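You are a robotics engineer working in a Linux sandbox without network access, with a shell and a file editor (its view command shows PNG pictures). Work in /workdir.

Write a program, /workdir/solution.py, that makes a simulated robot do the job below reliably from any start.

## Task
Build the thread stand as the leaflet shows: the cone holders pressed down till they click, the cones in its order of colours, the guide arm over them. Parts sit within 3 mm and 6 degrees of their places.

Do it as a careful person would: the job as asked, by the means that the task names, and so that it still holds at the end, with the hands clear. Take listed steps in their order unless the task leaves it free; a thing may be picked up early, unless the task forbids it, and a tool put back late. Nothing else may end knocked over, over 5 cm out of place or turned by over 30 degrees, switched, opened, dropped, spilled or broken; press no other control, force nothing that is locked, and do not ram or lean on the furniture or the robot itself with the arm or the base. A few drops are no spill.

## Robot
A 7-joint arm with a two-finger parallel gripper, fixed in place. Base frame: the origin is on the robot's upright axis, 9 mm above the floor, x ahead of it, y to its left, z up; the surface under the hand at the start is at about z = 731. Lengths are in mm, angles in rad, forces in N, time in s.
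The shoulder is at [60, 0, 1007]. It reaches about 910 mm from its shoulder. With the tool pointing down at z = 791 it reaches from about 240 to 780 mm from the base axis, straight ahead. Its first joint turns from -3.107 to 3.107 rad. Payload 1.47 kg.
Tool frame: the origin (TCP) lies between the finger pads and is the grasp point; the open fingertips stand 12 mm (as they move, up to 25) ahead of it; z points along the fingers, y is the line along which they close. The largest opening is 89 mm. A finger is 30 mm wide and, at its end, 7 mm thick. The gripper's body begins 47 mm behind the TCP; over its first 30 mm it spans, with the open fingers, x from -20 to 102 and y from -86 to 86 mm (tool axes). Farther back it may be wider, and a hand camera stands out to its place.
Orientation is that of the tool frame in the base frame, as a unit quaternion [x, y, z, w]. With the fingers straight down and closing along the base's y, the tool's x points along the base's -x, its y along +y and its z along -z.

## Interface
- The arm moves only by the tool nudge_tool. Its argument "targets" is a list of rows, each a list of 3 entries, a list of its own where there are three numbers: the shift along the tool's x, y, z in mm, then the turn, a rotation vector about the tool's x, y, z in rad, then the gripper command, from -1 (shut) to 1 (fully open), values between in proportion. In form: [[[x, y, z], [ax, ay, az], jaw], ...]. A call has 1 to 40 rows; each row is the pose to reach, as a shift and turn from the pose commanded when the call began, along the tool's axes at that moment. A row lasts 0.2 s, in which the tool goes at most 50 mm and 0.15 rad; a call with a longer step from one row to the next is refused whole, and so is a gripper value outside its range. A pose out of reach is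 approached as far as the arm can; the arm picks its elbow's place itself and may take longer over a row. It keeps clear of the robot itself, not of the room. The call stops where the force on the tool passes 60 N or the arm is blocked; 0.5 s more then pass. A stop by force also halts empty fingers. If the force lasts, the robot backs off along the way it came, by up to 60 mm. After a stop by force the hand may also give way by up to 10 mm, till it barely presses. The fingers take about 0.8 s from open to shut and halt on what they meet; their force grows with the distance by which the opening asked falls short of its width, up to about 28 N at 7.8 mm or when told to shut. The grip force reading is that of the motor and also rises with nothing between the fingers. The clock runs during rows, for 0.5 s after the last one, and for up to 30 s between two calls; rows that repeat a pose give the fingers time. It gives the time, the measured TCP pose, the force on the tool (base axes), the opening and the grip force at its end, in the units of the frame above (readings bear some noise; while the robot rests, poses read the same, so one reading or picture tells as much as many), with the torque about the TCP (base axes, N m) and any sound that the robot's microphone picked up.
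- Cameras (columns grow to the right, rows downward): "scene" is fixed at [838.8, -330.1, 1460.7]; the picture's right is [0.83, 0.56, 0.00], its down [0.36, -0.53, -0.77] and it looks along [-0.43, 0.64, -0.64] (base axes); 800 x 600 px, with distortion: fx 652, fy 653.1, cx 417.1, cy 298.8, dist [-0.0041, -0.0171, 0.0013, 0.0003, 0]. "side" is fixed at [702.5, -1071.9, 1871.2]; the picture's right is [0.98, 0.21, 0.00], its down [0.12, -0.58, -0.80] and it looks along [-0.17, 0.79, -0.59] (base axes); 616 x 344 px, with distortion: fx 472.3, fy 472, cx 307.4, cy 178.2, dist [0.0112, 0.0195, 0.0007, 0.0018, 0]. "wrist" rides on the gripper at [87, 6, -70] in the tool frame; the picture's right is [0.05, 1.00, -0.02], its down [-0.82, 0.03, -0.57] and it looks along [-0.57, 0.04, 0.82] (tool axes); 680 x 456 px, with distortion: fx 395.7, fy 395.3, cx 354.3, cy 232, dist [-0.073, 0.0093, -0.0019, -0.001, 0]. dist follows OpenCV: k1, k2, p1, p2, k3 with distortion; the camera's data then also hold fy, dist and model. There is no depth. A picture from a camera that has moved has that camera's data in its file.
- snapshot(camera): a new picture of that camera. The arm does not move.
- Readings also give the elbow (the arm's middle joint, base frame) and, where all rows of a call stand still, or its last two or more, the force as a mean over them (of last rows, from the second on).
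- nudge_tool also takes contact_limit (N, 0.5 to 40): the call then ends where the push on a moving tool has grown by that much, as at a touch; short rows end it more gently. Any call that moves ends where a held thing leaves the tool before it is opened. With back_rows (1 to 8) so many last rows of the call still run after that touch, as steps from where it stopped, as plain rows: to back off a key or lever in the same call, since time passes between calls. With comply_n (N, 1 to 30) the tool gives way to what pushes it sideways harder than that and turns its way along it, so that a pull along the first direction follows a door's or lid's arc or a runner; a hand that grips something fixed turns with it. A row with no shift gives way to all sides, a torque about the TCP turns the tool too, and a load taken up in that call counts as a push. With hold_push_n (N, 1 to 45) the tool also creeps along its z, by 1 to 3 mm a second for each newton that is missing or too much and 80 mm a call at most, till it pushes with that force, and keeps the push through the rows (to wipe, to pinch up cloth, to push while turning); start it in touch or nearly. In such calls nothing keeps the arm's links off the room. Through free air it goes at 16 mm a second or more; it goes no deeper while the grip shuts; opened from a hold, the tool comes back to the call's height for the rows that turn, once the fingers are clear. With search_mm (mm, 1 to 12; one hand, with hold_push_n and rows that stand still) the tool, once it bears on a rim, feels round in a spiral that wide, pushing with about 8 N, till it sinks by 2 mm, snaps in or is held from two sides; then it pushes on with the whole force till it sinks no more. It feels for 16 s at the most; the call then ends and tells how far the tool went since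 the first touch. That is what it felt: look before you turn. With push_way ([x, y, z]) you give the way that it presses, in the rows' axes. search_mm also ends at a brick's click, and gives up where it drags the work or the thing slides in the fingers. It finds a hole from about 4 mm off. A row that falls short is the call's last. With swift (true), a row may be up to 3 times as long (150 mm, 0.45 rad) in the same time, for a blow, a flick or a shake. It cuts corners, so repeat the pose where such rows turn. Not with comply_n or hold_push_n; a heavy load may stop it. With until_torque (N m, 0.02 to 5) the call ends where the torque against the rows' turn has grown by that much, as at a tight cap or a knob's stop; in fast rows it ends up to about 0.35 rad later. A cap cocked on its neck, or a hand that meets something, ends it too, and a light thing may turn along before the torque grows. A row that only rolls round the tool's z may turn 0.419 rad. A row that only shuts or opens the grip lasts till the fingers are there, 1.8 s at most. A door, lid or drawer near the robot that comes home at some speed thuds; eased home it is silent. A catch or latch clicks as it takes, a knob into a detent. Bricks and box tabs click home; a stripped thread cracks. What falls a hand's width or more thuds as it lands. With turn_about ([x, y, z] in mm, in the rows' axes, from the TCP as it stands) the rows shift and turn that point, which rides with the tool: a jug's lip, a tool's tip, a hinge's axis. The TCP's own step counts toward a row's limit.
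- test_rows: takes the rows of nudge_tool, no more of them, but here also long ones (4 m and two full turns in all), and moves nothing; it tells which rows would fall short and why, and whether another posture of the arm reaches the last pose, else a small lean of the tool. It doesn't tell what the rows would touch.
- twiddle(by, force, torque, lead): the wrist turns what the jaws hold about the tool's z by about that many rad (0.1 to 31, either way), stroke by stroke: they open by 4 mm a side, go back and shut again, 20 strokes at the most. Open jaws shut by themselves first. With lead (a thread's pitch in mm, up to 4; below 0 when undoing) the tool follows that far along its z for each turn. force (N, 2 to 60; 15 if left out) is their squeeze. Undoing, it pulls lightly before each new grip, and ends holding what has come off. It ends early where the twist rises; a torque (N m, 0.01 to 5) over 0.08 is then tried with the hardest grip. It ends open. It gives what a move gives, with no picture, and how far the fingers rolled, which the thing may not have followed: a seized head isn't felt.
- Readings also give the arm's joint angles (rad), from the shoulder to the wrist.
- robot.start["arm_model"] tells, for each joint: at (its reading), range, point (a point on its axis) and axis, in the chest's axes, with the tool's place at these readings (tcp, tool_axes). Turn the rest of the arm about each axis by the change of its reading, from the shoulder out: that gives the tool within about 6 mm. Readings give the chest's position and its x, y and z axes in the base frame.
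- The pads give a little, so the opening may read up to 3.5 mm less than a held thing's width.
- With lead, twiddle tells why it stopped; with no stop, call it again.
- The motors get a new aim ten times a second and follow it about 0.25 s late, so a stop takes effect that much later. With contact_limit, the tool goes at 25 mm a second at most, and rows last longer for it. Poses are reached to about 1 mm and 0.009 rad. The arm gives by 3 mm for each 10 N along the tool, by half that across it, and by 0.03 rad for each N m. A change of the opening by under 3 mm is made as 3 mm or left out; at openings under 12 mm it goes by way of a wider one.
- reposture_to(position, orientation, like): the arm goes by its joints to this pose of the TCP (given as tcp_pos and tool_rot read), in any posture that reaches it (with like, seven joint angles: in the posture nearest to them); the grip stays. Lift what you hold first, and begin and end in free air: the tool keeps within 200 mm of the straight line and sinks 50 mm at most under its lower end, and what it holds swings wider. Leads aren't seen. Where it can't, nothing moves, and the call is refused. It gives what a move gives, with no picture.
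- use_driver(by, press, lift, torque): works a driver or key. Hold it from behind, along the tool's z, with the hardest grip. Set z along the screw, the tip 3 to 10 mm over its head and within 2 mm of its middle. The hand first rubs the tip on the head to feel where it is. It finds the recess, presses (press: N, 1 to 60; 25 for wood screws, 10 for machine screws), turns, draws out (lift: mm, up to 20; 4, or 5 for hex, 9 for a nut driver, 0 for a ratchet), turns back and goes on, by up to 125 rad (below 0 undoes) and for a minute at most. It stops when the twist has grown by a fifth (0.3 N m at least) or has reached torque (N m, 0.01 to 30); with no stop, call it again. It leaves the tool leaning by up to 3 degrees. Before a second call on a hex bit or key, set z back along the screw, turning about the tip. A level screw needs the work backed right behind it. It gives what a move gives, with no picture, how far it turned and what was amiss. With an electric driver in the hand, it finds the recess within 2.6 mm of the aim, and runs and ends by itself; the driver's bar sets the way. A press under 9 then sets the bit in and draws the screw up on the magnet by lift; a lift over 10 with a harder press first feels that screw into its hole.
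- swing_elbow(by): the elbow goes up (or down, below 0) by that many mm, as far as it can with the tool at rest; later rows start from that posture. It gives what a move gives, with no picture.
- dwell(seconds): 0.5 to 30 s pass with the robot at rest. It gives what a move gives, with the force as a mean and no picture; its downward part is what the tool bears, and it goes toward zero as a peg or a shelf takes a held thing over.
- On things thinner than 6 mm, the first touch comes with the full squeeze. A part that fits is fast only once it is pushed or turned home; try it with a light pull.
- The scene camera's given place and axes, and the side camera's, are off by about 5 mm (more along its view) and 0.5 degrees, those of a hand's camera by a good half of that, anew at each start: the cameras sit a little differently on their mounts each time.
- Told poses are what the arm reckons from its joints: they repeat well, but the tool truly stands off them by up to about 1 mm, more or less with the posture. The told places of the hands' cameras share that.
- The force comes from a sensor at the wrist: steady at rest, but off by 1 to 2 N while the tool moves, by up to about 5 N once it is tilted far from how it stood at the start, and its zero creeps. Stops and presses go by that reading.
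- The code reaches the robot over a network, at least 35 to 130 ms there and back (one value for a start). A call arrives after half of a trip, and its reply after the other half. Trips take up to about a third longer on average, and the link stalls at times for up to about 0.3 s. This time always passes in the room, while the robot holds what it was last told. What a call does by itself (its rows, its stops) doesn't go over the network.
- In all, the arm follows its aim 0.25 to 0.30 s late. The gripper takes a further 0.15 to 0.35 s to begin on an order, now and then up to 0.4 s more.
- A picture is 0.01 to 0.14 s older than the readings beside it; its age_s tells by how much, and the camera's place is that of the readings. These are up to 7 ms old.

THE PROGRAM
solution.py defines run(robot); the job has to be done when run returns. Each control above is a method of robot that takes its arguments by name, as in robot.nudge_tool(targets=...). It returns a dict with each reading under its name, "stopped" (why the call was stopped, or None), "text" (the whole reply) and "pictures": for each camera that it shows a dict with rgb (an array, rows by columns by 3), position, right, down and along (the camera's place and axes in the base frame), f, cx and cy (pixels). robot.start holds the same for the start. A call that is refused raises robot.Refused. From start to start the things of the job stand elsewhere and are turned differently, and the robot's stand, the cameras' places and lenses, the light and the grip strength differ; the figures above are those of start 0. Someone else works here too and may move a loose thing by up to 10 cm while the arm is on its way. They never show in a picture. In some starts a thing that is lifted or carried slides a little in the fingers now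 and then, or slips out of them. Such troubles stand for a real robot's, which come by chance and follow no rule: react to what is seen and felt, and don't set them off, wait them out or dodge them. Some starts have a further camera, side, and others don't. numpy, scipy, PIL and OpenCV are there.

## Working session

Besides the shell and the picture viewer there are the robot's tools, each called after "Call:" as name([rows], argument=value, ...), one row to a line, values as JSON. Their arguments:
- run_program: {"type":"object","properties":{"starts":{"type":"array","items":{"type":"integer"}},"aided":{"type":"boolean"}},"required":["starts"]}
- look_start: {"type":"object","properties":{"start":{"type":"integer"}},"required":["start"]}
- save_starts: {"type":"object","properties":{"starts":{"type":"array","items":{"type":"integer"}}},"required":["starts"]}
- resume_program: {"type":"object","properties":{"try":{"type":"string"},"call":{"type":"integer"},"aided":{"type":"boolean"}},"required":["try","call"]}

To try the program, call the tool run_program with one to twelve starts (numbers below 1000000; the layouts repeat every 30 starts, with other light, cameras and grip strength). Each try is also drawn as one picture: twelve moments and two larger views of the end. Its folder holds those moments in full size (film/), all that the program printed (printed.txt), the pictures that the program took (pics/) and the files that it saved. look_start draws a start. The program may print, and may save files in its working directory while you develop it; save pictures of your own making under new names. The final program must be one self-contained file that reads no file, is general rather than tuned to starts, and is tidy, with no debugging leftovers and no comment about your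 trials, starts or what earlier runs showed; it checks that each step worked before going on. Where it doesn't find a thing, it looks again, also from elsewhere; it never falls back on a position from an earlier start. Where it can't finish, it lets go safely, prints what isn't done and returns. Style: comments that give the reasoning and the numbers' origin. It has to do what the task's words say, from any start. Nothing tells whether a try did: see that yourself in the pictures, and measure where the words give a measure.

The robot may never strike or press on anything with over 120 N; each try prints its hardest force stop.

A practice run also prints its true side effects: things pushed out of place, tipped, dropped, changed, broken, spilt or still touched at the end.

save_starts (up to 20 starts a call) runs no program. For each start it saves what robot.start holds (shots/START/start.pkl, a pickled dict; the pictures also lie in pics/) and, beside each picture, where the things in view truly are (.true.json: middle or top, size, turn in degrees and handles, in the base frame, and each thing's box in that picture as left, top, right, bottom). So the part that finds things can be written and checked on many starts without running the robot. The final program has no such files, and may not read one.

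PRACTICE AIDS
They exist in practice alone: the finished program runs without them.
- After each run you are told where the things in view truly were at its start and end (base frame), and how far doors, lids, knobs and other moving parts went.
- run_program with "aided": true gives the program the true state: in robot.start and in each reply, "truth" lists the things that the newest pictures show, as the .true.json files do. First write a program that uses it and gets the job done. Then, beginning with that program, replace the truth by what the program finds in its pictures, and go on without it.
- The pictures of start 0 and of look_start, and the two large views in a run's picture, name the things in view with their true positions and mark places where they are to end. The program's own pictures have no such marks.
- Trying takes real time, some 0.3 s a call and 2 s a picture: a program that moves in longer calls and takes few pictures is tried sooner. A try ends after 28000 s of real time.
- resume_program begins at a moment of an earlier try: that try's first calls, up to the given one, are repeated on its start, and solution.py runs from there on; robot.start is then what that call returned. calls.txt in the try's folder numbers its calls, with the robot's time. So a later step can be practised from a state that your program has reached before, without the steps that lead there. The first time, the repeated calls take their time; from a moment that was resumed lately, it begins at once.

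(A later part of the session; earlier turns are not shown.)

```bash
cd /workdir && cat src/00_head.py src/10_view.py src/20_shape.py src/25_fit.py
```

```text
"""Build the thread stand: dishes, cushions, holders, cones, mast, guide arm."""

import collections
import contextlib
import copy
import functools
import itertools

import cv2
import numpy as np
from scipy.ndimage import maximum_filter1d
from scipy.spatial import cKDTree
from scipy.spatial.transform import Rotation


class Trouble(Exception):
    """A step did not work; the message says what was seen or felt."""


class Lost(Trouble):
    """The fingers no longer hold their part."""


class Short(Trouble):
    """A joint has come to its stop."""


class Stuck(Exception):
    """A step that trying again won't mend."""


# ---------------------------------------------------------------- geometry

UP = np.array([0.0, 0.0, 1.0])


def turn(vector):
    return Rotation.from_rotvec(vector).as_matrix()


def turn_of(matrix):
    return Rotation.from_matrix(matrix).as_rotvec()


def about_z(angle):
    return turn([0.0, 0.0, angle])


def wrap(angle, period=2 * np.pi):
    return (angle + period / 2) % period - period / 2


def norm(v):
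    return np.linalg.norm(v, axis=-1)


def unit(v):
    return v / np.maximum(norm(v), 1e-9)[..., None]


def level(angle):
    return np.array([np.cos(angle), np.sin(angle), 0.0])


def bearing(v):
    return np.arctan2(v[1], v[0])


def shortest_turn(a, b):
    """The least rotation that takes the unit vector a to b."""
    return turn(unit(np.cross(a, b)) * np.arccos(np.clip(a @ b, -1, 1)))


def lattice(*ranges):
    """All combinations of the values in the ranges, one to a row."""
    return np.array(list(itertools.product(*ranges)), float)


def span(limit, step):
    return step * np.arange(-round(limit / step), round(limit / step) + 1)


class Pose:
    """A place p and axes R; pose @ pose chains two, pose(points) maps points."""

    def __init__(self, p=(0, 0, 0), R=None):
        self.p = np.array(p, float)
        self.R = np.eye(3) if R is None else np.array(R, float)

    def __matmul__(self, other):
        return Pose(self(other.p), self.R @ other.R)

    def __call__(self, points):
        return np.asarray(points, float) @ self.R.T + self.p

    def inverse(self):
        return Pose(-self.p @ self.R, self.R.T)

    def shifted(self, by):
        return Pose(self.p + by, self.R)

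    def turned(self, R, pivot):
        return Pose(pivot + R @ (self.p - pivot), R @ self.R)

    def at_height(self, z):
        return Pose([self.p[0], self.p[1], z], self.R)

    @property
    def yaw(self):
        return bearing(self.R[:, 0])

    @property
    def tilt(self):
        return np.arccos(np.clip(self.R[2, 2], -1, 1))


# ---------------------------------------------------------------- pictures

def told_pose(picture):
    axes = np.column_stack([picture[k] for k in ("right", "down", "along")])
    return Pose(picture["position"], turn(turn_of(axes)))


class View:
    """A picture of the wrist camera, with the camera's place."""

    def __init__(self, picture, tool, opening, mount):
        self.rgb, self.tool, self.opening = picture["rgb"], tool, opening
        self.size = np.array(self.rgb.shape[1::-1])
        self.focal = np.array([picture["f"], picture.get("fy", picture["f"])])
        self.centre = np.array([picture["cx"], picture["cy"]])
        self.dist = np.array(picture.get("dist", np.zeros(5)), float)
        self.told = told_pose(picture)
        self.remount(mount)
        # The square root evens out the contrast of edges on dark and on bright parts.
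        self.tone = cv2.GaussianBlur(np.sqrt(self.rgb.astype(np.float32) + 4), (0, 0), 0.7)
        self.slopes, self.paint = {}, {}

    def remount(self, mount):
        """Correct the told place by the camera's shift and turn on its bracket."""
        self.camera = self.told @ Pose(mount[:3], turn(mount[3:6]))

    def project(self, points):
        c = (np.asarray(points, float) - self.camera.p) @ self.camera.R
        # Clipped because the distortion polynomial folds back far outside the picture.
        xy = np.clip(c[..., :2] / np.maximum(c[..., 2:], 1.0), -1.4, 1.4)
        x, y = xy[..., 0], xy[..., 1]
        k1, k2, p1, p2, k3 = self.dist
        r = x * x + y * y
        g = 1 + r * (k1 + r * (k2 + r * k3))
        bent = np.stack([x * g + 2 * p1 * x * y + p2 * (r + 2 * x * x),
                         y * g + 2 * p2 * x * y + p1 * (r + 2 * y * y)], -1)
        return bent * self.focal + self.centre

    def rays(self, pixels):
        """Lines of sight in the camera's own axes."""
        flat = ((np.asarray(pixels, float) - self.centre) / self.focal).reshape(-1, 1, 2)
        xy = cv2.undistortPoints(flat, np.eye(3), self.dist).reshape(-1, 2)
        return np.column_stack([xy, np.ones(len(xy))])

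    def hit(self, rays, z):
        """Where these lines of sight reach the height z."""
        way = rays @ self.camera.R.T
        return self.camera.p + way * ((z - self.camera.p[2]) / np.minimum(way[:, 2:], -1e-3))

    def inside(self, pixels, margin=3):
        return np.all((pixels > margin) & (pixels < self.size - 1 - margin), axis=-1)


def sample(image, pixels):
    """The image's values at an array of pixels of any shape; 0 outside the picture."""
    flat = pixels.reshape(-1, 2).astype(np.float32)
    grid = np.pad(flat, ((0, 1024 - len(flat) % 1024), (0, 0))).reshape(-1, 1024, 2)
    values = cv2.remap(image, grid, None, cv2.INTER_LINEAR).reshape((-1,) + image.shape[2:])
    return values[:len(flat)].reshape(pixels.shape[:-1] + image.shape[2:])


# ---------------------------------------------------------------- shapes and their fit to pictures

class Shape:
    """A part as convex solids, which hide things, and the edges that it shows."""

    def __init__(self):
        self.solids = []       # each a list of planes (nx, ny, nz, d); inside is n.x < d
        self.corners = []      # the vertices of each solid
        self.flanks = []       # round solids, whose outline depends on the viewpoint
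        self.edges = np.zeros((0, 6))   # point and tangent
        self.skin = []         # points all over each solid, for keeping clear of it

    def line(self, a, b, count=None):
        a, b = np.array(a, float), np.array(b, float)
        count = count or int(np.clip(norm(b - a) / 4, 8, 64))
        points = a + (np.arange(count)[:, None] + 0.5) / count * (b - a)
        self.edges = np.vstack([self.edges, np.hstack([points, np.tile(unit(b - a), (count, 1))])])
        return self

    def ring(self, r, z, x=0.0, y=0.0, count=None):
        a = np.linspace(0, 2 * np.pi, count or int(np.clip(4 * r, 12, 48)), endpoint=False)
        rows = np.column_stack([x + r * np.cos(a), y + r * np.sin(a), z + 0 * a,
                                -np.sin(a), np.cos(a), 0 * a])
        self.edges = np.vstack([self.edges, rows])
        return self

    def frame(self, x0, x1, y0, y1, z, count=None):
        loop = [(x0, y0, z), (x1, y0, z), (x1, y1, z), (x0, y1, z)]
        for i in range(4):
            self.line(loop[i - 1], loop[i], count)
        return self

    def box(self, x0, x1, y0, y1, z0, z1, count=None):
        self.solids.append(np.column_stack([np.vstack([np.eye(3), -np.eye(3)]),
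                                            [x1, y1, z1, -x0, -y0, -z0]]))
        self.corners.append(np.array(list(itertools.product((x0, x1), (y0, y1), (z0, z1)))))
        grid = lattice(*(np.linspace(a, b, int(np.clip((b - a) / 6, 2, 30)))
                         for a, b in ((x0, x1), (y0, y1), (z0, z1))))
        self.skin.append(grid[np.any((grid == [x0, y0, z0]) | (grid == [x1, y1, z1]), axis=1)])
        for x, y in itertools.product((x0, x1), (y0, y1)):
            self.line((x, y, z0), (x, y, z1), count)
        return self.frame(x0, x1, y0, y1, z1, count)

    def cone(self, r0, z0, r1, z1, x=0.0, y=0.0):
        out = np.array([level(a) for a in np.linspace(0, 2 * np.pi, 24, endpoint=False)])
        low, high = [x, y, z0] + r0 * out, [x, y, z1] + r1 * out
        normals = unit(out * (z1 - z0) + UP * (r0 - r1))
        sides = np.column_stack([normals, np.sum(normals * low, axis=1)])
        self.solids.append(np.vstack([sides, [0, 0, 1, z1], [0, 0, -1, -z0]]))
        self.corners.append(np.vstack([low, high]))
        self.skin.append(np.vstack(np.linspace(low, high, int(2 + (z1 - z0) / 10))))
        if z1 - z0 > 15:
            self.flanks.append((x, y, r0, z0, r1, z1))
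        return self

    def joined(self, other, at):
        """This shape with the other standing at that point."""
        both = copy.copy(self)
        both.edges = np.vstack([self.edges, other.edges + [*at, 0, 0, 0]])
        both.solids = self.solids + [planes + np.outer(planes[:, :3] @ at, [0, 0, 0, 1])
                                     for planes in other.solids]
        return both

    def outline(self, eye):
        """All edges, with the lines along which sight from eye grazes the round solids."""
        rows = [self.edges]
        for x, y, r0, z0, r1, z1 in self.flanks:
            to_eye = eye - [x, y, z0]
            ratio = (r0 + (r1 - r0) * to_eye[2] / (z1 - z0)) / max(norm(to_eye[:2]), 1e-6)
            for side in (-1, 1) if abs(ratio) < 0.95 else ():
                out = level(bearing(to_eye) + side * np.arccos(ratio))
                rows.append(Shape().line([x, y, z0] + r0 * out, [x, y, z1] + r1 * out, 14).edges)
        return np.vstack(rows)

    def hides(self, points, eye, grow=-0.4):
        """Which points lie behind the shape. Shrunk a little, it spares its own front edges."""
        hidden = np.zeros(len(points), bool)
        for planes in self.solids:
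            gap = planes[:, 3] + grow - points @ planes[:, :3].T
            rate = (eye - points) @ planes[:, :3].T
            when = gap / np.where(np.abs(rate) < 1e-9, 1e-9, rate)
            enter = np.where(rate <= -1e-9, when, 0).max(axis=1)
            leave = np.where(rate > -1e-9, when, 1).min(axis=1)
            hidden |= enter < leave
        return hidden

    def distance(self, points):
        """A lower bound of each point's distance from the shape."""
        return np.min([(points @ s[:, :3].T - s[:, 3]).max(axis=1) for s in self.solids], axis=0)


class Body:
    """A shape at a pose, in a size of its own."""

    def __init__(self, kind, pose, scale=1.0, shape=None):
        self.kind, self.pose, self.scale = kind, pose, scale
        self.shape = shape or SHAPES[kind]

    def moved(self, pose):
        return Body(self.kind, pose, self.scale, self.shape)

    def world(self, points):
        return self.pose(np.asarray(points, float) * self.scale)

    def own(self, points):
        return self.pose.inverse()(points) / self.scale

    def hides(self, points, eye, grow):
        return self.shape.hides(self.own(points), self.own(eye), grow)

    def distance(self, points):
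        return self.shape.distance(self.own(points)) * self.scale

    def corners(self):
        return self.world(np.vstack(self.shape.corners))

    def middle(self):
        own = np.vstack(self.shape.corners)
        return self.world((own.min(axis=0) + own.max(axis=0)) / 2)

    def edges_in(self, view, others=()):
        """The edge points (own frame) that this picture can show."""
        eye = self.own(view.camera.p)
        edges = self.shape.outline(eye)
        edges = edges[view.inside(view.project(self.world(edges[:, :3])), 5)]
        edges = edges[~self.shape.hides(edges[:, :3], eye)]
        # Counted as a little more shut, the pads don't pass for the edges of what they hold.
        for other in [fingers(view.tool, max(view.opening - 3, 0)), *others]:
            edges = edges[~other.hides(self.world(edges[:, :3]), view.camera.p, 1.0)]
        return edges

    def trace(self, view, edges):
        """The pixels of these edge points and the edges' directions in the picture."""
        pixels = view.project(self.world(edges[:, :3]))
        return pixels, unit(view.project(self.world(edges[:, :3] + 0.1 * edges[:, 3:])) - pixels)

    def silhouette(self, view):
        mask = np.zeros(view.rgb.shape[:2], np.uint8)
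        for corners in self.shape.corners:
            hull = cv2.convexHull(np.round(8 * view.project(self.world(corners))).astype(np.int32))
            cv2.fillConvexPoly(mask, hull, 1, shift=3)
        return mask


def tip_ahead(opening):
    """How far the fingertips stand ahead of the TCP. They swing on links 55 mm long, which
    gives the stated 12 mm when open and 25 mm at the most."""
    return np.sqrt(55.0 ** 2 - (opening / 2 - 9) ** 2) - 30.0


@functools.lru_cache(maxsize=None)
def finger_shape(opening):
    half, tip, shape = opening / 2, tip_ahead(opening), Shape()
    for thick, z0, z1 in ((8, tip - 12, tip), (14, tip - 38, tip - 12), (33, tip - 68, tip - 38)):
        shape.box(-15.5, 15.5, half, half + thick, z0, z1)
        shape.box(-15.5, 15.5, -half - thick, -half, z0, z1)
    return shape


def fingers(tool, opening):
    return Body("fingers", tool, shape=finger_shape(round(opening)))


def contrast_across(view, pixels, along, reach):
    """Edge strength at half-pixel steps across each edge, averaged over 5 px along it."""
    across = along[:, ::-1] * [1, -1]
    steps = np.arange(-reach - 1, reach + 1.01, 0.5)
    grid = (pixels[:, None, None] + steps[:, None, None] * across[:, None, None]
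            + np.array([-2.0, 0.0, 2.0])[:, None] * along[:, None, None])
    profile = sample(view.tone, np.clip(grid, 0, view.size - 1)).mean(axis=2)
    return steps[1:-1], across, norm(profile[:, 2:] - profile[:, :-2])


def match_edges(body, view, others, reach):
    """For each visible edge point: the nearest clear edge of the picture, and its weight."""
    edges = body.edges_in(view, others)
    if len(edges) == 0:
        return edges, np.zeros((0, 2)), np.zeros((0, 2)), np.zeros(0)
    pixels, along = body.trace(view, edges)
    steps, across, strength = contrast_across(view, pixels, along, reach)
    a, b, c = strength[:, :-2], strength[:, 1:-1], strength[:, 2:]
    merit = (b >= a) * (b > c) * b / (b + 0.6) * np.exp(-0.5 * (steps[1:-1] / (0.8 * reach)) ** 2)
    best = merit.argmax(axis=1)
    a, b, c, merit = (v[np.arange(len(best)), best] for v in (a, b, c, merit))
    offset = steps[1:-1][best] + np.clip(0.25 * (a - c) / np.minimum(a + c - 2 * b, -1e-6), -1, 1)
    # Grain alone gives a strength of about 0.1; from 0.5 on an edge counts fully.
    weight = (merit > 0) * np.clip((b - 0.12) / 0.38, 0, 1)
    return edges, pixels + offset[:, None] * across, across, weight


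def varied(body, step, axes):
    """The body shifted by step[:3], turned by step[3:6] (both in these axes), grown by step[6]."""
    pose = Pose(body.pose.p + axes @ step[:3], turn(axes @ step[3:6]) @ body.pose.R)
    return Body(body.kind, pose, body.scale + step[6], body.shape)


def refine(body, views, slack, others=(), axes=np.eye(3), reaches=(5, 3, 2, 2),
           mount=None, guides=None):
    """Least-squares fit of the body's edges to the pictures' edges.

    slack is how far each entry of the step in varied() may be off, 0 for what is known. Six
    more entries free the camera's mount, which is then corrected in place. guides, one body for
    each picture, tell where to look for the edges in the first round.
    """
    slack = np.array(slack, float)
    free, step = np.flatnonzero(slack), np.zeros(len(slack))
    if mount is not None:
        step[7:] = mount

    def misses(step, matches):
        trial = varied(body, step, axes)
        for view in views if mount is not None else ():
            view.remount(step[7:])
        return np.concatenate([np.sum((view.project(trial.world(edges[:, :3])) - seen) * across, 1)
                               for view, (edges, seen, across, _) in zip(views, matches)])

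    for reach in reaches:
        matches = [match_edges(guide, view, others, reach) for view, guide
                   in zip(views, guides or [varied(body, step, axes)] * len(views))]
        outlier, guides = 10 if guides else reach / 3, None
        strength = np.concatenate([m[3] for m in matches])
        for _ in range(3):
            miss = misses(step, matches)
            slopes = np.column_stack([misses(step + 1e-3 * slack * (np.arange(len(step)) == i),
                                             matches) - miss for i in free]) / 1e-3
            # Neighbouring points err together, so each counts as good to 2 px only.
            weighted = slopes.T * strength / (1 + (miss / outlier) ** 2) / 4
            step[free] -= slack[free] * np.linalg.solve(
                weighted @ slopes + np.eye(len(free)), weighted @ miss + step[free] / slack[free])
        misses(step, matches)
    if mount is not None:
        mount[:] = step[7:]
    return varied(body, step, axes)


def support(body, views, others=()):
    """The share of the body's visible edges that the pictures show within about a pixel."""
    votes = [np.zeros(3)]
    for view in views:
        edges, seen, _, weight = match_edges(body, view, others, 2.5)
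        miss = norm(view.project(body.world(edges[:, :3])) - seen)
        votes.append(weight * np.exp(-0.5 * miss ** 2))
    return np.concatenate(votes).mean()


def best_of(trials, views, others=()):
    return max(trials, key=lambda body: support(body, views, others))


def unless_beaten(body, rival, views, others=()):
    """The body, or its rival if that fits clearly better."""
    better = support(rival, views, others) > support(body, views, others) + 0.1
    return rival if better else body


def in_the_way(body, views, others):
    """Those of the others that may hide the body, or would if it stood 20 mm off."""
    points = body.world(np.vstack(body.shape.skin))[::3]
    return [o for o in others if any(o.hides(points, v.camera.p, 20.0).any() for v in views)]


def edge_likeness(view, pixels, along, blur):
    """How much each row of pixels looks like an edge that runs the given way, 0 to 1."""
    if blur not in view.slopes:
        view.slopes[blur] = np.gradient(cv2.GaussianBlur(view.tone, (0, 0), blur), axis=(0, 1))
    slope_y, slope_x = view.slopes[blur]
    edge = blur * norm(sample(slope_x, pixels) * along[..., 1:]
                       - sample(slope_y, pixels) * along[..., :1])
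    return (edge / (edge + 0.3)).mean(axis=1)


def scan(body, views, turns, shifts, others=(), pivot=None, blur=1.5, keep=4):
    """Try every turn with every shift; the few bodies whose edges lie best on the pictures'."""
    pivot = body.pose.p if pivot is None else pivot
    turned = [body.moved(body.pose.turned(R, pivot)) for R in turns]
    score = np.zeros((len(turns), len(shifts)))
    for view, (i, trial) in itertools.product(views, enumerate(turned)):
        edges = trial.edges_in(view, others)
        points, along = trial.world(edges[:, :3]), trial.trace(view, edges)[1]
        for j in range(0, len(shifts), 500) if len(edges) else ():     # in lots, to spare memory
            pixels = view.project(points + shifts[j:j + 500, None])
            score[i, j:j + 500] += edge_likeness(view, pixels, along, blur)
    best = []
    for _ in range(keep):
        i, j = np.unravel_index(score.argmax(), score.shape)
        best.append(turned[i].moved(turned[i].pose.shifted(shifts[j])))
        score[max(i - 1, 0):i + 2, norm(shifts - shifts[j]) < 2.5] = 0
    return best
```

```bash
cd /workdir && cat src/30_parts.py src/40_arm.py
```

```text
# ---------------------------------------------------------------- the parts
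# Measured from close pictures, in mm, for a base 260 mm long. A set differs from these by one
# common factor, which is measured on its base. A part's origin is under its hole, on its foot.

PLATE_TOP, PIN_TOP, PIN_PITCH = 11.6, 90.5, 86.7
SOCKET_Y, SOCKET_TOP = 59.7, 50.1       # the socket stands behind the middle pin
DISH_FLOOR, MAST_HALF = 4.3, 6.4
REST_HALF, REST_FLOOR, REST_TOP = 38.5, 7.6, 34.7
CONES = ("gold", "rust", "navy")
HEIGHT = {"dish": 10.5, "cushion": 9.6, "holder": 40.4, "mast": 241.0, "guide": 29.8,
          **dict.fromkeys(CONES, 104.0)}
COUNT = {"dish": 3, "cushion": 3, "holder": 3, "gold": 1, "rust": 1, "navy": 1,
         "guide": 1, "rest": 1, "mast": 1}
NAME = {"dish": "dish", "cushion": "cushion", "holder": "cone holder", "mast": "mast",
        "rest": "mast's rest", "guide": "guide arm", **{c: c + " cone" for c in CONES}}
# The height of each part's foot over the bench when it is in its place.
SEAT = {"dish": 13.3, "cushion": 17.6, "holder": 27.3, "mast": 13.3, **dict.fromkeys(CONES, 27.0)}
CAP_DEPTH = 24.0                        # how far the mast goes into the guide arm's cap
PAGE_WIDTH, PAGE_HEIGHT, PAGE_SLOPE = 420.0, 306.0, np.radians(60.0)   # the same for all sets


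def make_shapes():
    base = Shape().box(-130, 130, -41.4, 83.7, 0, PLATE_TOP)
    base.box(-13.6, 13.6, SOCKET_Y - 13.6, SOCKET_Y + 13.6, PLATE_TOP, SOCKET_TOP, 8)
    base.frame(-6.8, 6.8, SOCKET_Y - 6.8, SOCKET_Y + 6.8, SOCKET_TOP - 0.3, 8)
    guide = Shape().box(-11.5, 11.5, -11.5, 11.5, 0, HEIGHT["guide"])
    guide.frame(-11.5, 11.5, -11.5, 11.5, 0)
    guide.box(-98.2, 98.2, -SOCKET_Y - 9.6, -SOCKET_Y + 9.6, 0, 5.8)
    guide.box(-5.8, 5.8, -SOCKET_Y + 9.6, -11.5, 0, 5.8)
    for x in (-PIN_PITCH, 0, PIN_PITCH):
        base.cone(3.7, PLATE_TOP, 3.7, PIN_TOP - 0.1, x).ring(1.9, PIN_TOP, x)
        guide.ring(5.9, 7.2, x, -SOCKET_Y)
    cone = Shape().cone(21, 0, 27, 11).cone(27, 11, 19.3, 95.2).cone(13.3, 95.2, 12.6, 104)
    cone.ring(27, 11).ring(19.3, 95.2).ring(12.6, 104).ring(9.8, 104)
    dish = Shape().cone(28.7, 0, 28.7, 10.5).ring(28.7, 0).ring(28.7, 10.5).ring(26, 10.5)
    dish.ring(4.3, 0).ring(4.3, DISH_FLOOR)
    upturned = copy.copy(dish)
    dish.solids = Shape().cone(28.7, 0, 28.7, DISH_FLOOR).solids    # one can look into it
    square = (-MAST_HALF, MAST_HALF) * 2
    fallen = Shape().box(*square, 0, HEIGHT["mast"], 5).frame(*square, 0, 5)
    for x, y in lattice(square[:2], square[:2]):
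        fallen.line((x, y, 0), (x, y, HEIGHT["mast"]), 24)
    return {
        "dish": dish, "base": base, "guide": guide, **dict.fromkeys(CONES, cone),
        "upturned dish": upturned, "fallen mast": fallen,
        "cushion": Shape().cone(24.9, 0, 24.9, 9.6).ring(24.9, 0).ring(24.9, 9.6).ring(4.4, 9.6),
        "holder": Shape().cone(19.3, 0, 15, 40.4).ring(19.3, 0).ring(15, 40.4).ring(4.1, 40.4),
        "mast": Shape().box(*square, 0, HEIGHT["mast"], 16),
        "rest": Shape().box(-REST_HALF, REST_HALF, -REST_HALF, REST_HALF, 0, REST_FLOOR)
                       .box(-13, 13, -13, 13, REST_FLOOR, REST_TOP, 1),
        "leaflet": Shape().box(-PAGE_WIDTH / 2, PAGE_WIDTH / 2, 0, PAGE_HEIGHT, -2, 0),
    }


def squashed(shape, share):
    """The shape as it looks when the fingers have squeezed it to this share of its width."""
    narrow = copy.copy(shape)
    narrow.edges = shape.edges * [1, share, 1, 1, share, 1]
    narrow.solids = [planes / [1, share, 1, 1] for planes in shape.solids]
    narrow.corners = [corners * [1, share, 1] for corners in shape.corners]
    return narrow


SHAPES = make_shapes()
PAINT = {"dish": "black", "rest": "black", "cushion": "teal", "holder": "white", "base": "slate",
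         "gold": "gold", "rust": "red", "guide": "red", "navy": "navy"}
SYMMETRY = {"base": np.pi, "guide": 2 * np.pi, "rest": np.pi / 2, "mast": np.pi / 2}


# ---------------------------------------------------------------- finding parts by their colour

def ramp(value, low, high):
    return np.clip((value - low) / (high - low), 0, 1)


def tints(view):
    """Per pixel the logarithms of red/green, of blue/green and of green."""
    logs = np.log(cv2.GaussianBlur(view.rgb.astype(np.float32), (0, 0), 1.2) + 6)
    return np.dstack([logs[..., 0] - logs[..., 1], logs[..., 2] - logs[..., 1], logs[..., 1]])


def bench_tint(views, middle):
    """The commonest tint round the middle of the work, which is that of the bench top."""
    points = middle + lattice(span(300, 6), span(300, 6), [0])
    values = []
    for view in views:
        pixels = view.project(points)
        values.append(sample(tints(view), pixels[view.inside(pixels)])[:, :2])
    values = np.vstack(values)
    # The top is greener than the floor and the leaflet, so the search begins on the green side.
    tint = np.median(values[values.sum(axis=1) < np.median(values.sum(axis=1))], axis=0)
    for _ in range(5):
        tint = np.median(values[norm(values - tint) < 0.05], axis=0)
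    return tint


def paleness(views, tint):
    """How much less green than the bench the brightest things are, the paper and the floor. It
    grows with the camera's colour saturation."""
    values = np.vstack([tints(view)[::4, ::4].reshape(-1, 3) for view in views])
    light = values[:, 0] + values[:, 2]
    return np.clip(np.median(values[light > np.percentile(light, 98) - 1e-3, 0]) - tint[0], 0.085, 0.2)


def paints(view, tint, pale):
    """For each paint a map, 0 to 1, of where it shows.

    All is relative to the bench top, which takes out the light and the camera's cast. The
    limits lie between the paints' measured ranges.
    """
    values = tints(view)
    off = norm(values[..., :2] - tint)
    bench = np.median(values[(off < max(0.04, np.percentile(off, 3)))], axis=0)
    red, blue, light = np.moveaxis(values - bench, 2, 0)
    cool = blue - red
    warm = ramp(-cool, 0.45, 0.85)
    yellow = ramp((1 - np.exp(blue)) / np.maximum(np.exp(red) - np.exp(blue), 0.05), 0.40, 0.50)
    teal = ramp(-red - 2 * blue, 0.0, 0.12) * ramp(-red, 0.07, 0.16)
    navy = ramp(cool, 0.28, 0.45) * ramp(-light, 0.45, 0.85) * (1 - teal)
    # White is less green than the bench; its lit side is lighter, its shaded side yellower.
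    white = ramp((red + 0.12 * np.maximum(light, 0) - 0.3 * np.minimum(blue, 0)) / pale, 0.3, 0.62)
    white *= ramp(light, -0.9, -0.5) * ramp(cool, -0.5, -0.3) * ramp(-cool, -0.14, -0.06)
    maps = {
        "black": ramp(-light, 0.35, 0.75) * ramp(-cool, -0.20, -0.10) * ramp(cool, -0.6, -0.35),
        "slate": ramp(cool, 0.07, 0.16) * ramp(-light, -0.1, 0.1) * (1 - teal) * (1 - navy / 2),
        "teal": teal, "navy": navy, "gold": warm * yellow, "red": warm * (1 - yellow),
        "white": white,
    }
    return {name: value.astype(np.float16) for name, value in maps.items()}


def slide_onto(body, view, paint, pad):
    """Slide the body over the bench to where its silhouette is fullest of its paint and the
    band round it emptiest. paint is the map padded by pad px. Gives (score, body)."""
    pixels = view.project(body.corners())
    reach = int(np.clip(0.35 * np.ptp(pixels, axis=0).max(), 8, 60))
    band = max(3, reach // 5)
    low = np.floor(pixels.min(axis=0)).astype(int) - band - 1
    high = np.ceil(pixels.max(axis=0)).astype(int) + band + 1
    if np.any(low - reach < -pad) or np.any(high + reach > view.size + pad):
        return 0.0, body
    layers = []
    for corners in body.shape.corners:
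        hull = cv2.convexHull((8 * (view.project(body.world(corners)) - low)).astype(np.int32))
        layers.append(cv2.fillConvexPoly(np.zeros((high - low)[::-1], np.uint8), hull, 1, shift=3))
    inner = np.max(layers, axis=0)
    outer = cv2.dilate(inner, cv2.getStructuringElement(cv2.MORPH_ELLIPSE, (2 * band + 1,) * 2))
    outer -= inner
    if body.kind in CONES:
        inner -= layers[-1]     # the tube's end has another colour than the thread
    template = (inner / max(inner.sum(), 1) - 0.8 * outer / outer.sum()).astype(np.float32)
    (x0, y0), (x1, y1) = low - reach + pad, high + reach + pad
    _, score, _, at = cv2.minMaxLoc(cv2.matchTemplate(paint[y0:y1, x0:x1], template, cv2.TM_CCORR))
    middle = body.middle()
    there = view.hit(view.rays(view.project(middle) + np.array(at) - reach), middle[2])[0]
    return score, body.moved(body.pose.shifted(there - middle))


def spot(view, model, yaws, wanted, others=()):
    """Where the picture may show this model, turned by any of the yaws: [(score, body)].

    wanted(point) limits the search. The model's pose gives its height and how it lies.
    """
    pad, paint = 400, view.paint[PAINT[model.kind]].astype(np.float32)
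    # What is hidden or outside the picture speaks neither for a part nor against it.
    hidden = cv2.dilate(np.max([b.silhouette(view) for b in
                                [fingers(view.tool, view.opening), *others]], axis=0),
                        np.ones((9, 9))) > 0
    paint[hidden] = 0
    height = model.middle()[2]
    girth = {"guide": 25, "base": 150}.get(model.kind, 40)
    sigma = 0.25 * girth * view.focal[0] / max(view.camera.p[2] - height, 100)
    soft = cv2.GaussianBlur(cv2.resize(paint, None, fx=0.25, fy=0.25, interpolation=cv2.INTER_AREA),
                            (0, 0), sigma / 4)
    peaks = (soft >= cv2.dilate(soft, np.ones((2 * int(sigma / 4) + 3,) * 2))) & (soft > 0.3)
    seeds = np.argwhere(peaks)[np.argsort(-soft[peaks])][:, ::-1] * 4 + 1.5
    paint[hidden] = 0.4
    paint = np.pad(paint, pad, constant_values=0.4)
    found = []
    for seed in view.hit(view.rays(seeds), height) if len(seeds) else ():
        if not wanted(seed) or any(s > 0.6 and b.distance(seed[None])[0] < 15 for s, b in found):
            continue
        trials = []
        for yaw in yaws:
            body = model.moved(Pose(model.pose.p, about_z(yaw) @ model.pose.R))
            trials.append(slide_onto(body.moved(body.pose.shifted(seed - body.middle())),
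                                     view, paint, pad))
        # A second slide, now that the silhouette is drawn from the right viewpoint.
        trials = sorted(trials, key=lambda t: -t[0])[:4]
        found.append(max((slide_onto(b, view, paint, pad) for _, b in trials), key=lambda t: t[0]))
    return sorted([(s, b) for s, b in found if s > 0.35 and wanted(b.middle())],
                  key=lambda t: -t[0])


# ---------------------------------------------------------------- the arm

WIDE_OPEN = 89.0


def hand_axes(heading, lean=0.0):
    """Fingers down, the camera on the side given by heading, the fingers leaning that way."""
    return about_z(heading) @ turn([0, -lean, 0]) @ np.diag([1.0, -1.0, -1.0])


def between(a, b, share):
    return Pose(a.p + share * (b.p - a.p), turn(share * turn_of(b.R @ a.R.T)) @ a.R)


def apart(a, b):
    """The distance between two poses, with 100 mm counted for a rad."""
    return norm(a.p - b.p) + 100 * norm(turn_of(a.R @ b.R.T))


def to_segment(points, a, b):
    share = np.clip((points - a) @ (b - a) / ((b - a) @ (b - a)), 0, 1)
    return norm(points - a - share[:, None] * (b - a))


class Arm:
    """Moves and readings in the base frame, and the arm's reach and bulk."""

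    def __init__(self, robot):
        self.robot, self.jaw, self.heard = robot, 1.0, ""
        self.mount = np.zeros(6)
        self.read(robot.start)
        # Rows count from the commanded pose, which is reckoned from so many readings.
        self.aim, self.readings = self.tool, 1
        model = robot.start["arm_model"]
        points, axes = np.array(model["point"]), np.array(model["axis"])
        self.shoulder = points[1] + robot.start["chest position"]
        self.upper_arm, self.forearm = norm(points[3] - points[1]), norm(points[5] - points[3])
        self.wrist_back = (model["tcp"] - points[5]) @ axes[6]
        self.wrist_aside = norm(np.cross(model["tcp"] - points[5], axes[6]))
        self.crank = np.arccos(unit(points[5] - points[3]) @ axes[4])
        self.lens = self.tool.inverse() @ told_pose(robot.start["pictures"]["wrist"])

    def read(self, reply):
        self.reply = reply
        self.tool = Pose(reply["tcp_pos"], Rotation.from_quat(reply["tool_rot"]).as_matrix())
        self.force, self.opening = np.array(reply["ft_force"], float), reply["opening"]
        self.heard += str(reply.get("heard") or "")
        return reply

    def look(self):
        picture = self.robot.snapshot(camera="wrist")["pictures"]["wrist"]
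        return View(picture, told_pose(picture) @ self.lens.inverse(), self.opening, self.mount)

    # The shoulder's upright axis is the middle of these cylinder coordinates.

    def azimuth(self, p):
        return bearing(p - self.shoulder)

    def radius(self, p):
        return norm((p - self.shoulder)[..., :2])

    def place(self, radius, azimuth, z):
        return self.shoulder * [1, 1, 0] + radius * level(azimuth) + z * UP

    def coordinates(self, tool):
        """Radius, azimuth, height, two of lean, and roll. Roll 0 has the camera on the outside;
        the last joint has its stop where the roll is half a turn."""
        R = hand_axes(self.azimuth(tool.p)).T @ tool.R
        lean = shortest_turn(UP, R[:, 2])
        return np.array([self.radius(tool.p), self.azimuth(tool.p), tool.p[2],
                         *turn_of(lean)[:2], bearing((lean.T @ R)[:, 0])])

    def arc(self, start, goal, step, bow=(0, 0)):
        """Poses from start to goal, round the shoulder and never through the last joint's stop.
        bow bends the way sideways by so many mm, as a C and as an S."""
        a, b = self.coordinates(start), self.coordinates(goal)
        d, aside = np.abs(b - a), level(bearing(goal.p - start.p) + np.pi / 2)
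        length = norm([d[0], max(a[0], b[0]) * d[1], d[2], 2.3 * bow[0], 4.6 * bow[1]])
        steps, poses = max(1, int(np.ceil(max(length / step, (d[1] + norm(d[3:])) / 0.13)))), []
        for t in np.linspace(0, 1, steps + 1)[1:]:
            c = a + t * (b - a)
            poses.append(Pose(self.place(*c[:3]) + np.sin([np.pi * t, 2 * np.pi * t]) @ bow * aside,
                              hand_axes(c[1]) @ turn([c[3], c[4], 0]) @ about_z(c[5])))
        return poses

    @staticmethod
    def line(start, goal, step):
        shift, spin = goal.p - start.p, turn_of(goal.R @ start.R.T)
        steps = max(1, int(np.ceil(max(norm(shift) / step, norm(spin) / 0.14))))
        return [between(start, goal, t) for t in np.linspace(0, 1, steps + 1)[1:]]

    def posture(self, tool):
        """With the elbow up: (spare reach in mm, elbow, wrist, the forearm's direction)."""
        z = tool.R[:, 2]
        outward = unit(np.cross(z, np.cross(level(self.azimuth(tool.p)), -UP)))
        aside = outward
        for _ in range(3):
            wrist = tool.p - self.wrist_back * z - self.wrist_aside * aside
            reach, way = norm(wrist - self.shoulder), unit(wrist - self.shoulder)
            hinge = unit(np.cross(way, UP))
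            rise = np.arccos(np.clip((self.upper_arm ** 2 + reach ** 2 - self.forearm ** 2)
                                     / (2 * self.upper_arm * reach), -1, 1))
            elbow = self.shoulder + self.upper_arm * turn(rise * hinge) @ way
            forearm = turn(-self.crank * hinge) @ unit(wrist - elbow)
            # The wrist's offset lies in the plane of forearm and tool.
            bend = forearm - (forearm @ z) * z
            aside = unit(bend * np.sign(bend @ outward) + 0.05 * outward)
        return self.upper_arm + self.forearm - reach, elbow, wrist, forearm

    def reaches(self, tool, spare=1.0):
        """Whether the elbow is neither straight nor folded shut, and the last joint off its stop
        at 3.05 rad. Plans keep some spare for what is measured later."""
        slack, _, wrist, _ = self.posture(tool)
        ahead = (wrist - self.shoulder) @ level(self.azimuth(tool.p))
        return (slack > 2 + 6 * spare and ahead > 135 + 15 * spare
                and abs(self.coordinates(tool)[5]) < 2.9 - 0.2 * spare)

    def awkward(self, tool):
        """Whether the hand bends sideways or up from the forearm, which may turn the wrist over."""
        forearm = self.posture(tool)[3]
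        return tool.R[:, 2] @ unit(np.cross(np.cross(UP, forearm), forearm)) < 0.2

    def twisted(self):
        """Whether the wrist has turned over or the elbow has sunk."""
        return (abs(self.reply["joint angles"][4]) > 1.5
                or norm(self.posture(self.tool)[1] - self.reply["elbow"]) > 150)

    @functools.lru_cache(maxsize=None)
    def hand_shape(self, opening):
        """Fingers, knuckles and body as the task states them, then the camera and its bracket."""
        shape, (x, y, z), wide = Shape(), self.lens.p, max(opening / 2 + 42, 55)
        shape.solids += finger_shape(opening).solids
        shape.corners += finger_shape(opening).corners
        shape.box(-20, 20, -wide, wide, -90, -47).box(-52, 40, -55, 55, -160, -77)
        shape.box(x - 18, x + 30, y - 24, y + 24, z - 35, z + 12).box(35, x, -12, 12, -140, z - 12)
        return shape

    def hand(self, tool, opening):
        return Body("hand", tool, shape=self.hand_shape(round(opening)))

    def links(self, tool):
        """Wrist and forearm as rods: (one end, the other, radius)."""
        _, elbow, wrist, forearm = self.posture(tool)
        z = tool.R[:, 2]
        crook, knee = tool.p - self.wrist_back * z, wrist - 190 * forearm
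        # The radii as the pictures show them, and 10 mm for the elbow's free choice.
        return ((tool.p - 150 * z, crook, 48), (crook, wrist, 70), (wrist, knee, 58),
                (knee, elbow, 70))

    def room(self, tool, opening, points, floor, held=None):
        """The least distance of the hand, what it holds, wrist and forearm from these points, and
        of all but the fingers from the height floor. More than 60 mm counts as 60."""
        hand = self.hand(tool, opening)
        heights = [hand.world(corners)[:, 2].min() for corners in hand.shape.corners]
        gaps = [[60.0, min(heights[4:]) - floor]]
        gaps.append(hand.distance(points[norm(points - tool([0, 0, -70])) < 210]))
        for a, b, radius in self.links(tool):
            low = min(a[2], b[2]) - radius
            gaps += [[low - floor], to_segment(points[points[:, 2] > low - 60], a, b) - radius]
        if held is not None:
            load = held.moved(tool @ held.pose)
            gaps.append(load.distance(points[norm(points - load.middle()) < 190]))
        return np.concatenate(gaps).min()

    def follow(self, poses, **options):
        """Go through the poses. Gives the reason if the robot stopped on the way."""
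        for first in range(0, len(poses), 40):
            batch = poses[first:first + 40]
            steps = [self.aim.inverse() @ pose for pose in batch]
            rows = [[s.p.tolist(), turn_of(s.R).tolist(), self.jaw] for s in steps]
            stopped = self.read(self.robot.nudge_tool(targets=rows, **options))["stopped"]
            miss = norm(batch[-1].p - self.tool.p)
            short = miss > 6 and "out of reach" in self.reply["text"]
            self.aim = self.tool if stopped or short else batch[-1]
            if stopped or miss > 2:
                self.readings = 0
            if stopped and "left the tool" in stopped:
                raise Lost("it slipped out of the fingers")
            if short and not stopped:
                raise Short("the arm fell short of its goal")
            if stopped:
                return stopped
        return None

    def path(self, stops, step):
        poses = [self.aim]
        for stop in stops:
            if apart(stop, poses[-1]) > 0.1:
                poses += self.line(poses[-1], stop, step)
        return poses

    def glide(self, stops, step=45.0):
        """Through free air, with a soft start and end, as a sudden halt overshoots."""
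        poses = self.path(stops, step)
        if len(poses) < 2:
            return
        start = [between(poses[0], poses[1], 0.35)]
        end = [between(poses[-2], poses[-1], t) for t in (0.6, 0.88, 1, 1)]
        try:
            stopped = self.follow(start + poses[1:-1] + end)
        except Short:
            # A few steps back along the way bring the joints off their stops.
            reached = np.argmin([apart(pose, self.tool) for pose in poses])
            self.follow(self.path(poses[1:reached][::-1][:4], step)[1:])
            raise
        if stopped:
            raise Trouble(f"the arm was {stopped}")
        # Each move misses by its own half millimetre; their mean tells the commanded pose.
        self.readings += 1
        self.aim = between(self.aim, self.tool, 1 / min(self.readings, 6))

    def settle(self, goal):
        """Go to a near goal, and take out the millimetre by which a move may miss."""
        self.glide([goal])
        for _ in range(3):
            self.follow([goal] * 2)
            if norm((self.tool.p - goal.p)[:2]) < 0.45:
                break
            self.aim = Pose(self.tool.p, self.aim.R)

    def shift(self, by, step=30.0):
        self.glide([self.aim.shifted(by)], step)

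    def lower(self, goal, limit, pace=5.0):
        """Go down to the goal by pace mm a row. True if a push of limit N ended it."""
        stopped = self.follow(self.line(self.aim, goal, pace), contact_limit=limit)
        if stopped and "row's line" in stopped:
            self.aim = goal.at_height(self.tool.p[2])
        return stopped is not None

    def raise_elbow(self):
        """Rows let the elbow wander sideways; room() reckons with it on top."""
        if norm(self.posture(self.tool)[1] - self.reply["elbow"]) > 40:
            self.read(self.robot.swing_elbow(by=200))

    def set_opening(self, opening):
        """The opening that the next rows ask for."""
        self.jaw = float(np.clip(2 * opening / WIDE_OPEN - 1, -1, 1))

    def grip(self, opening):
        self.set_opening(opening)
        self.read(self.robot.nudge_tool(targets=[[[0, 0, 0], [0, 0, 0], self.jaw]] * 3))

    def holds(self):
        return self.reply["grasp_force"] > 1 and self.opening > 5

    def repose(self, goal):
        """Go there by the joints, into the plain posture with the elbow up."""
        like = [float(self.azimuth(goal.p)), 0.0, 0.0, 1.8, 0.0, 1.2, self.coordinates(goal)[5].item()]
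        try:
            self.read(self.robot.reposture_to(position=goal.p.tolist(), like=like,
                                              orientation=Rotation.from_matrix(goal.R).as_quat().tolist()))
            self.aim, self.readings = self.tool, 1
        except self.robot.Refused:
            LOG("REFUSED")
            self.glide(self.arc(self.aim, goal, 40))
```

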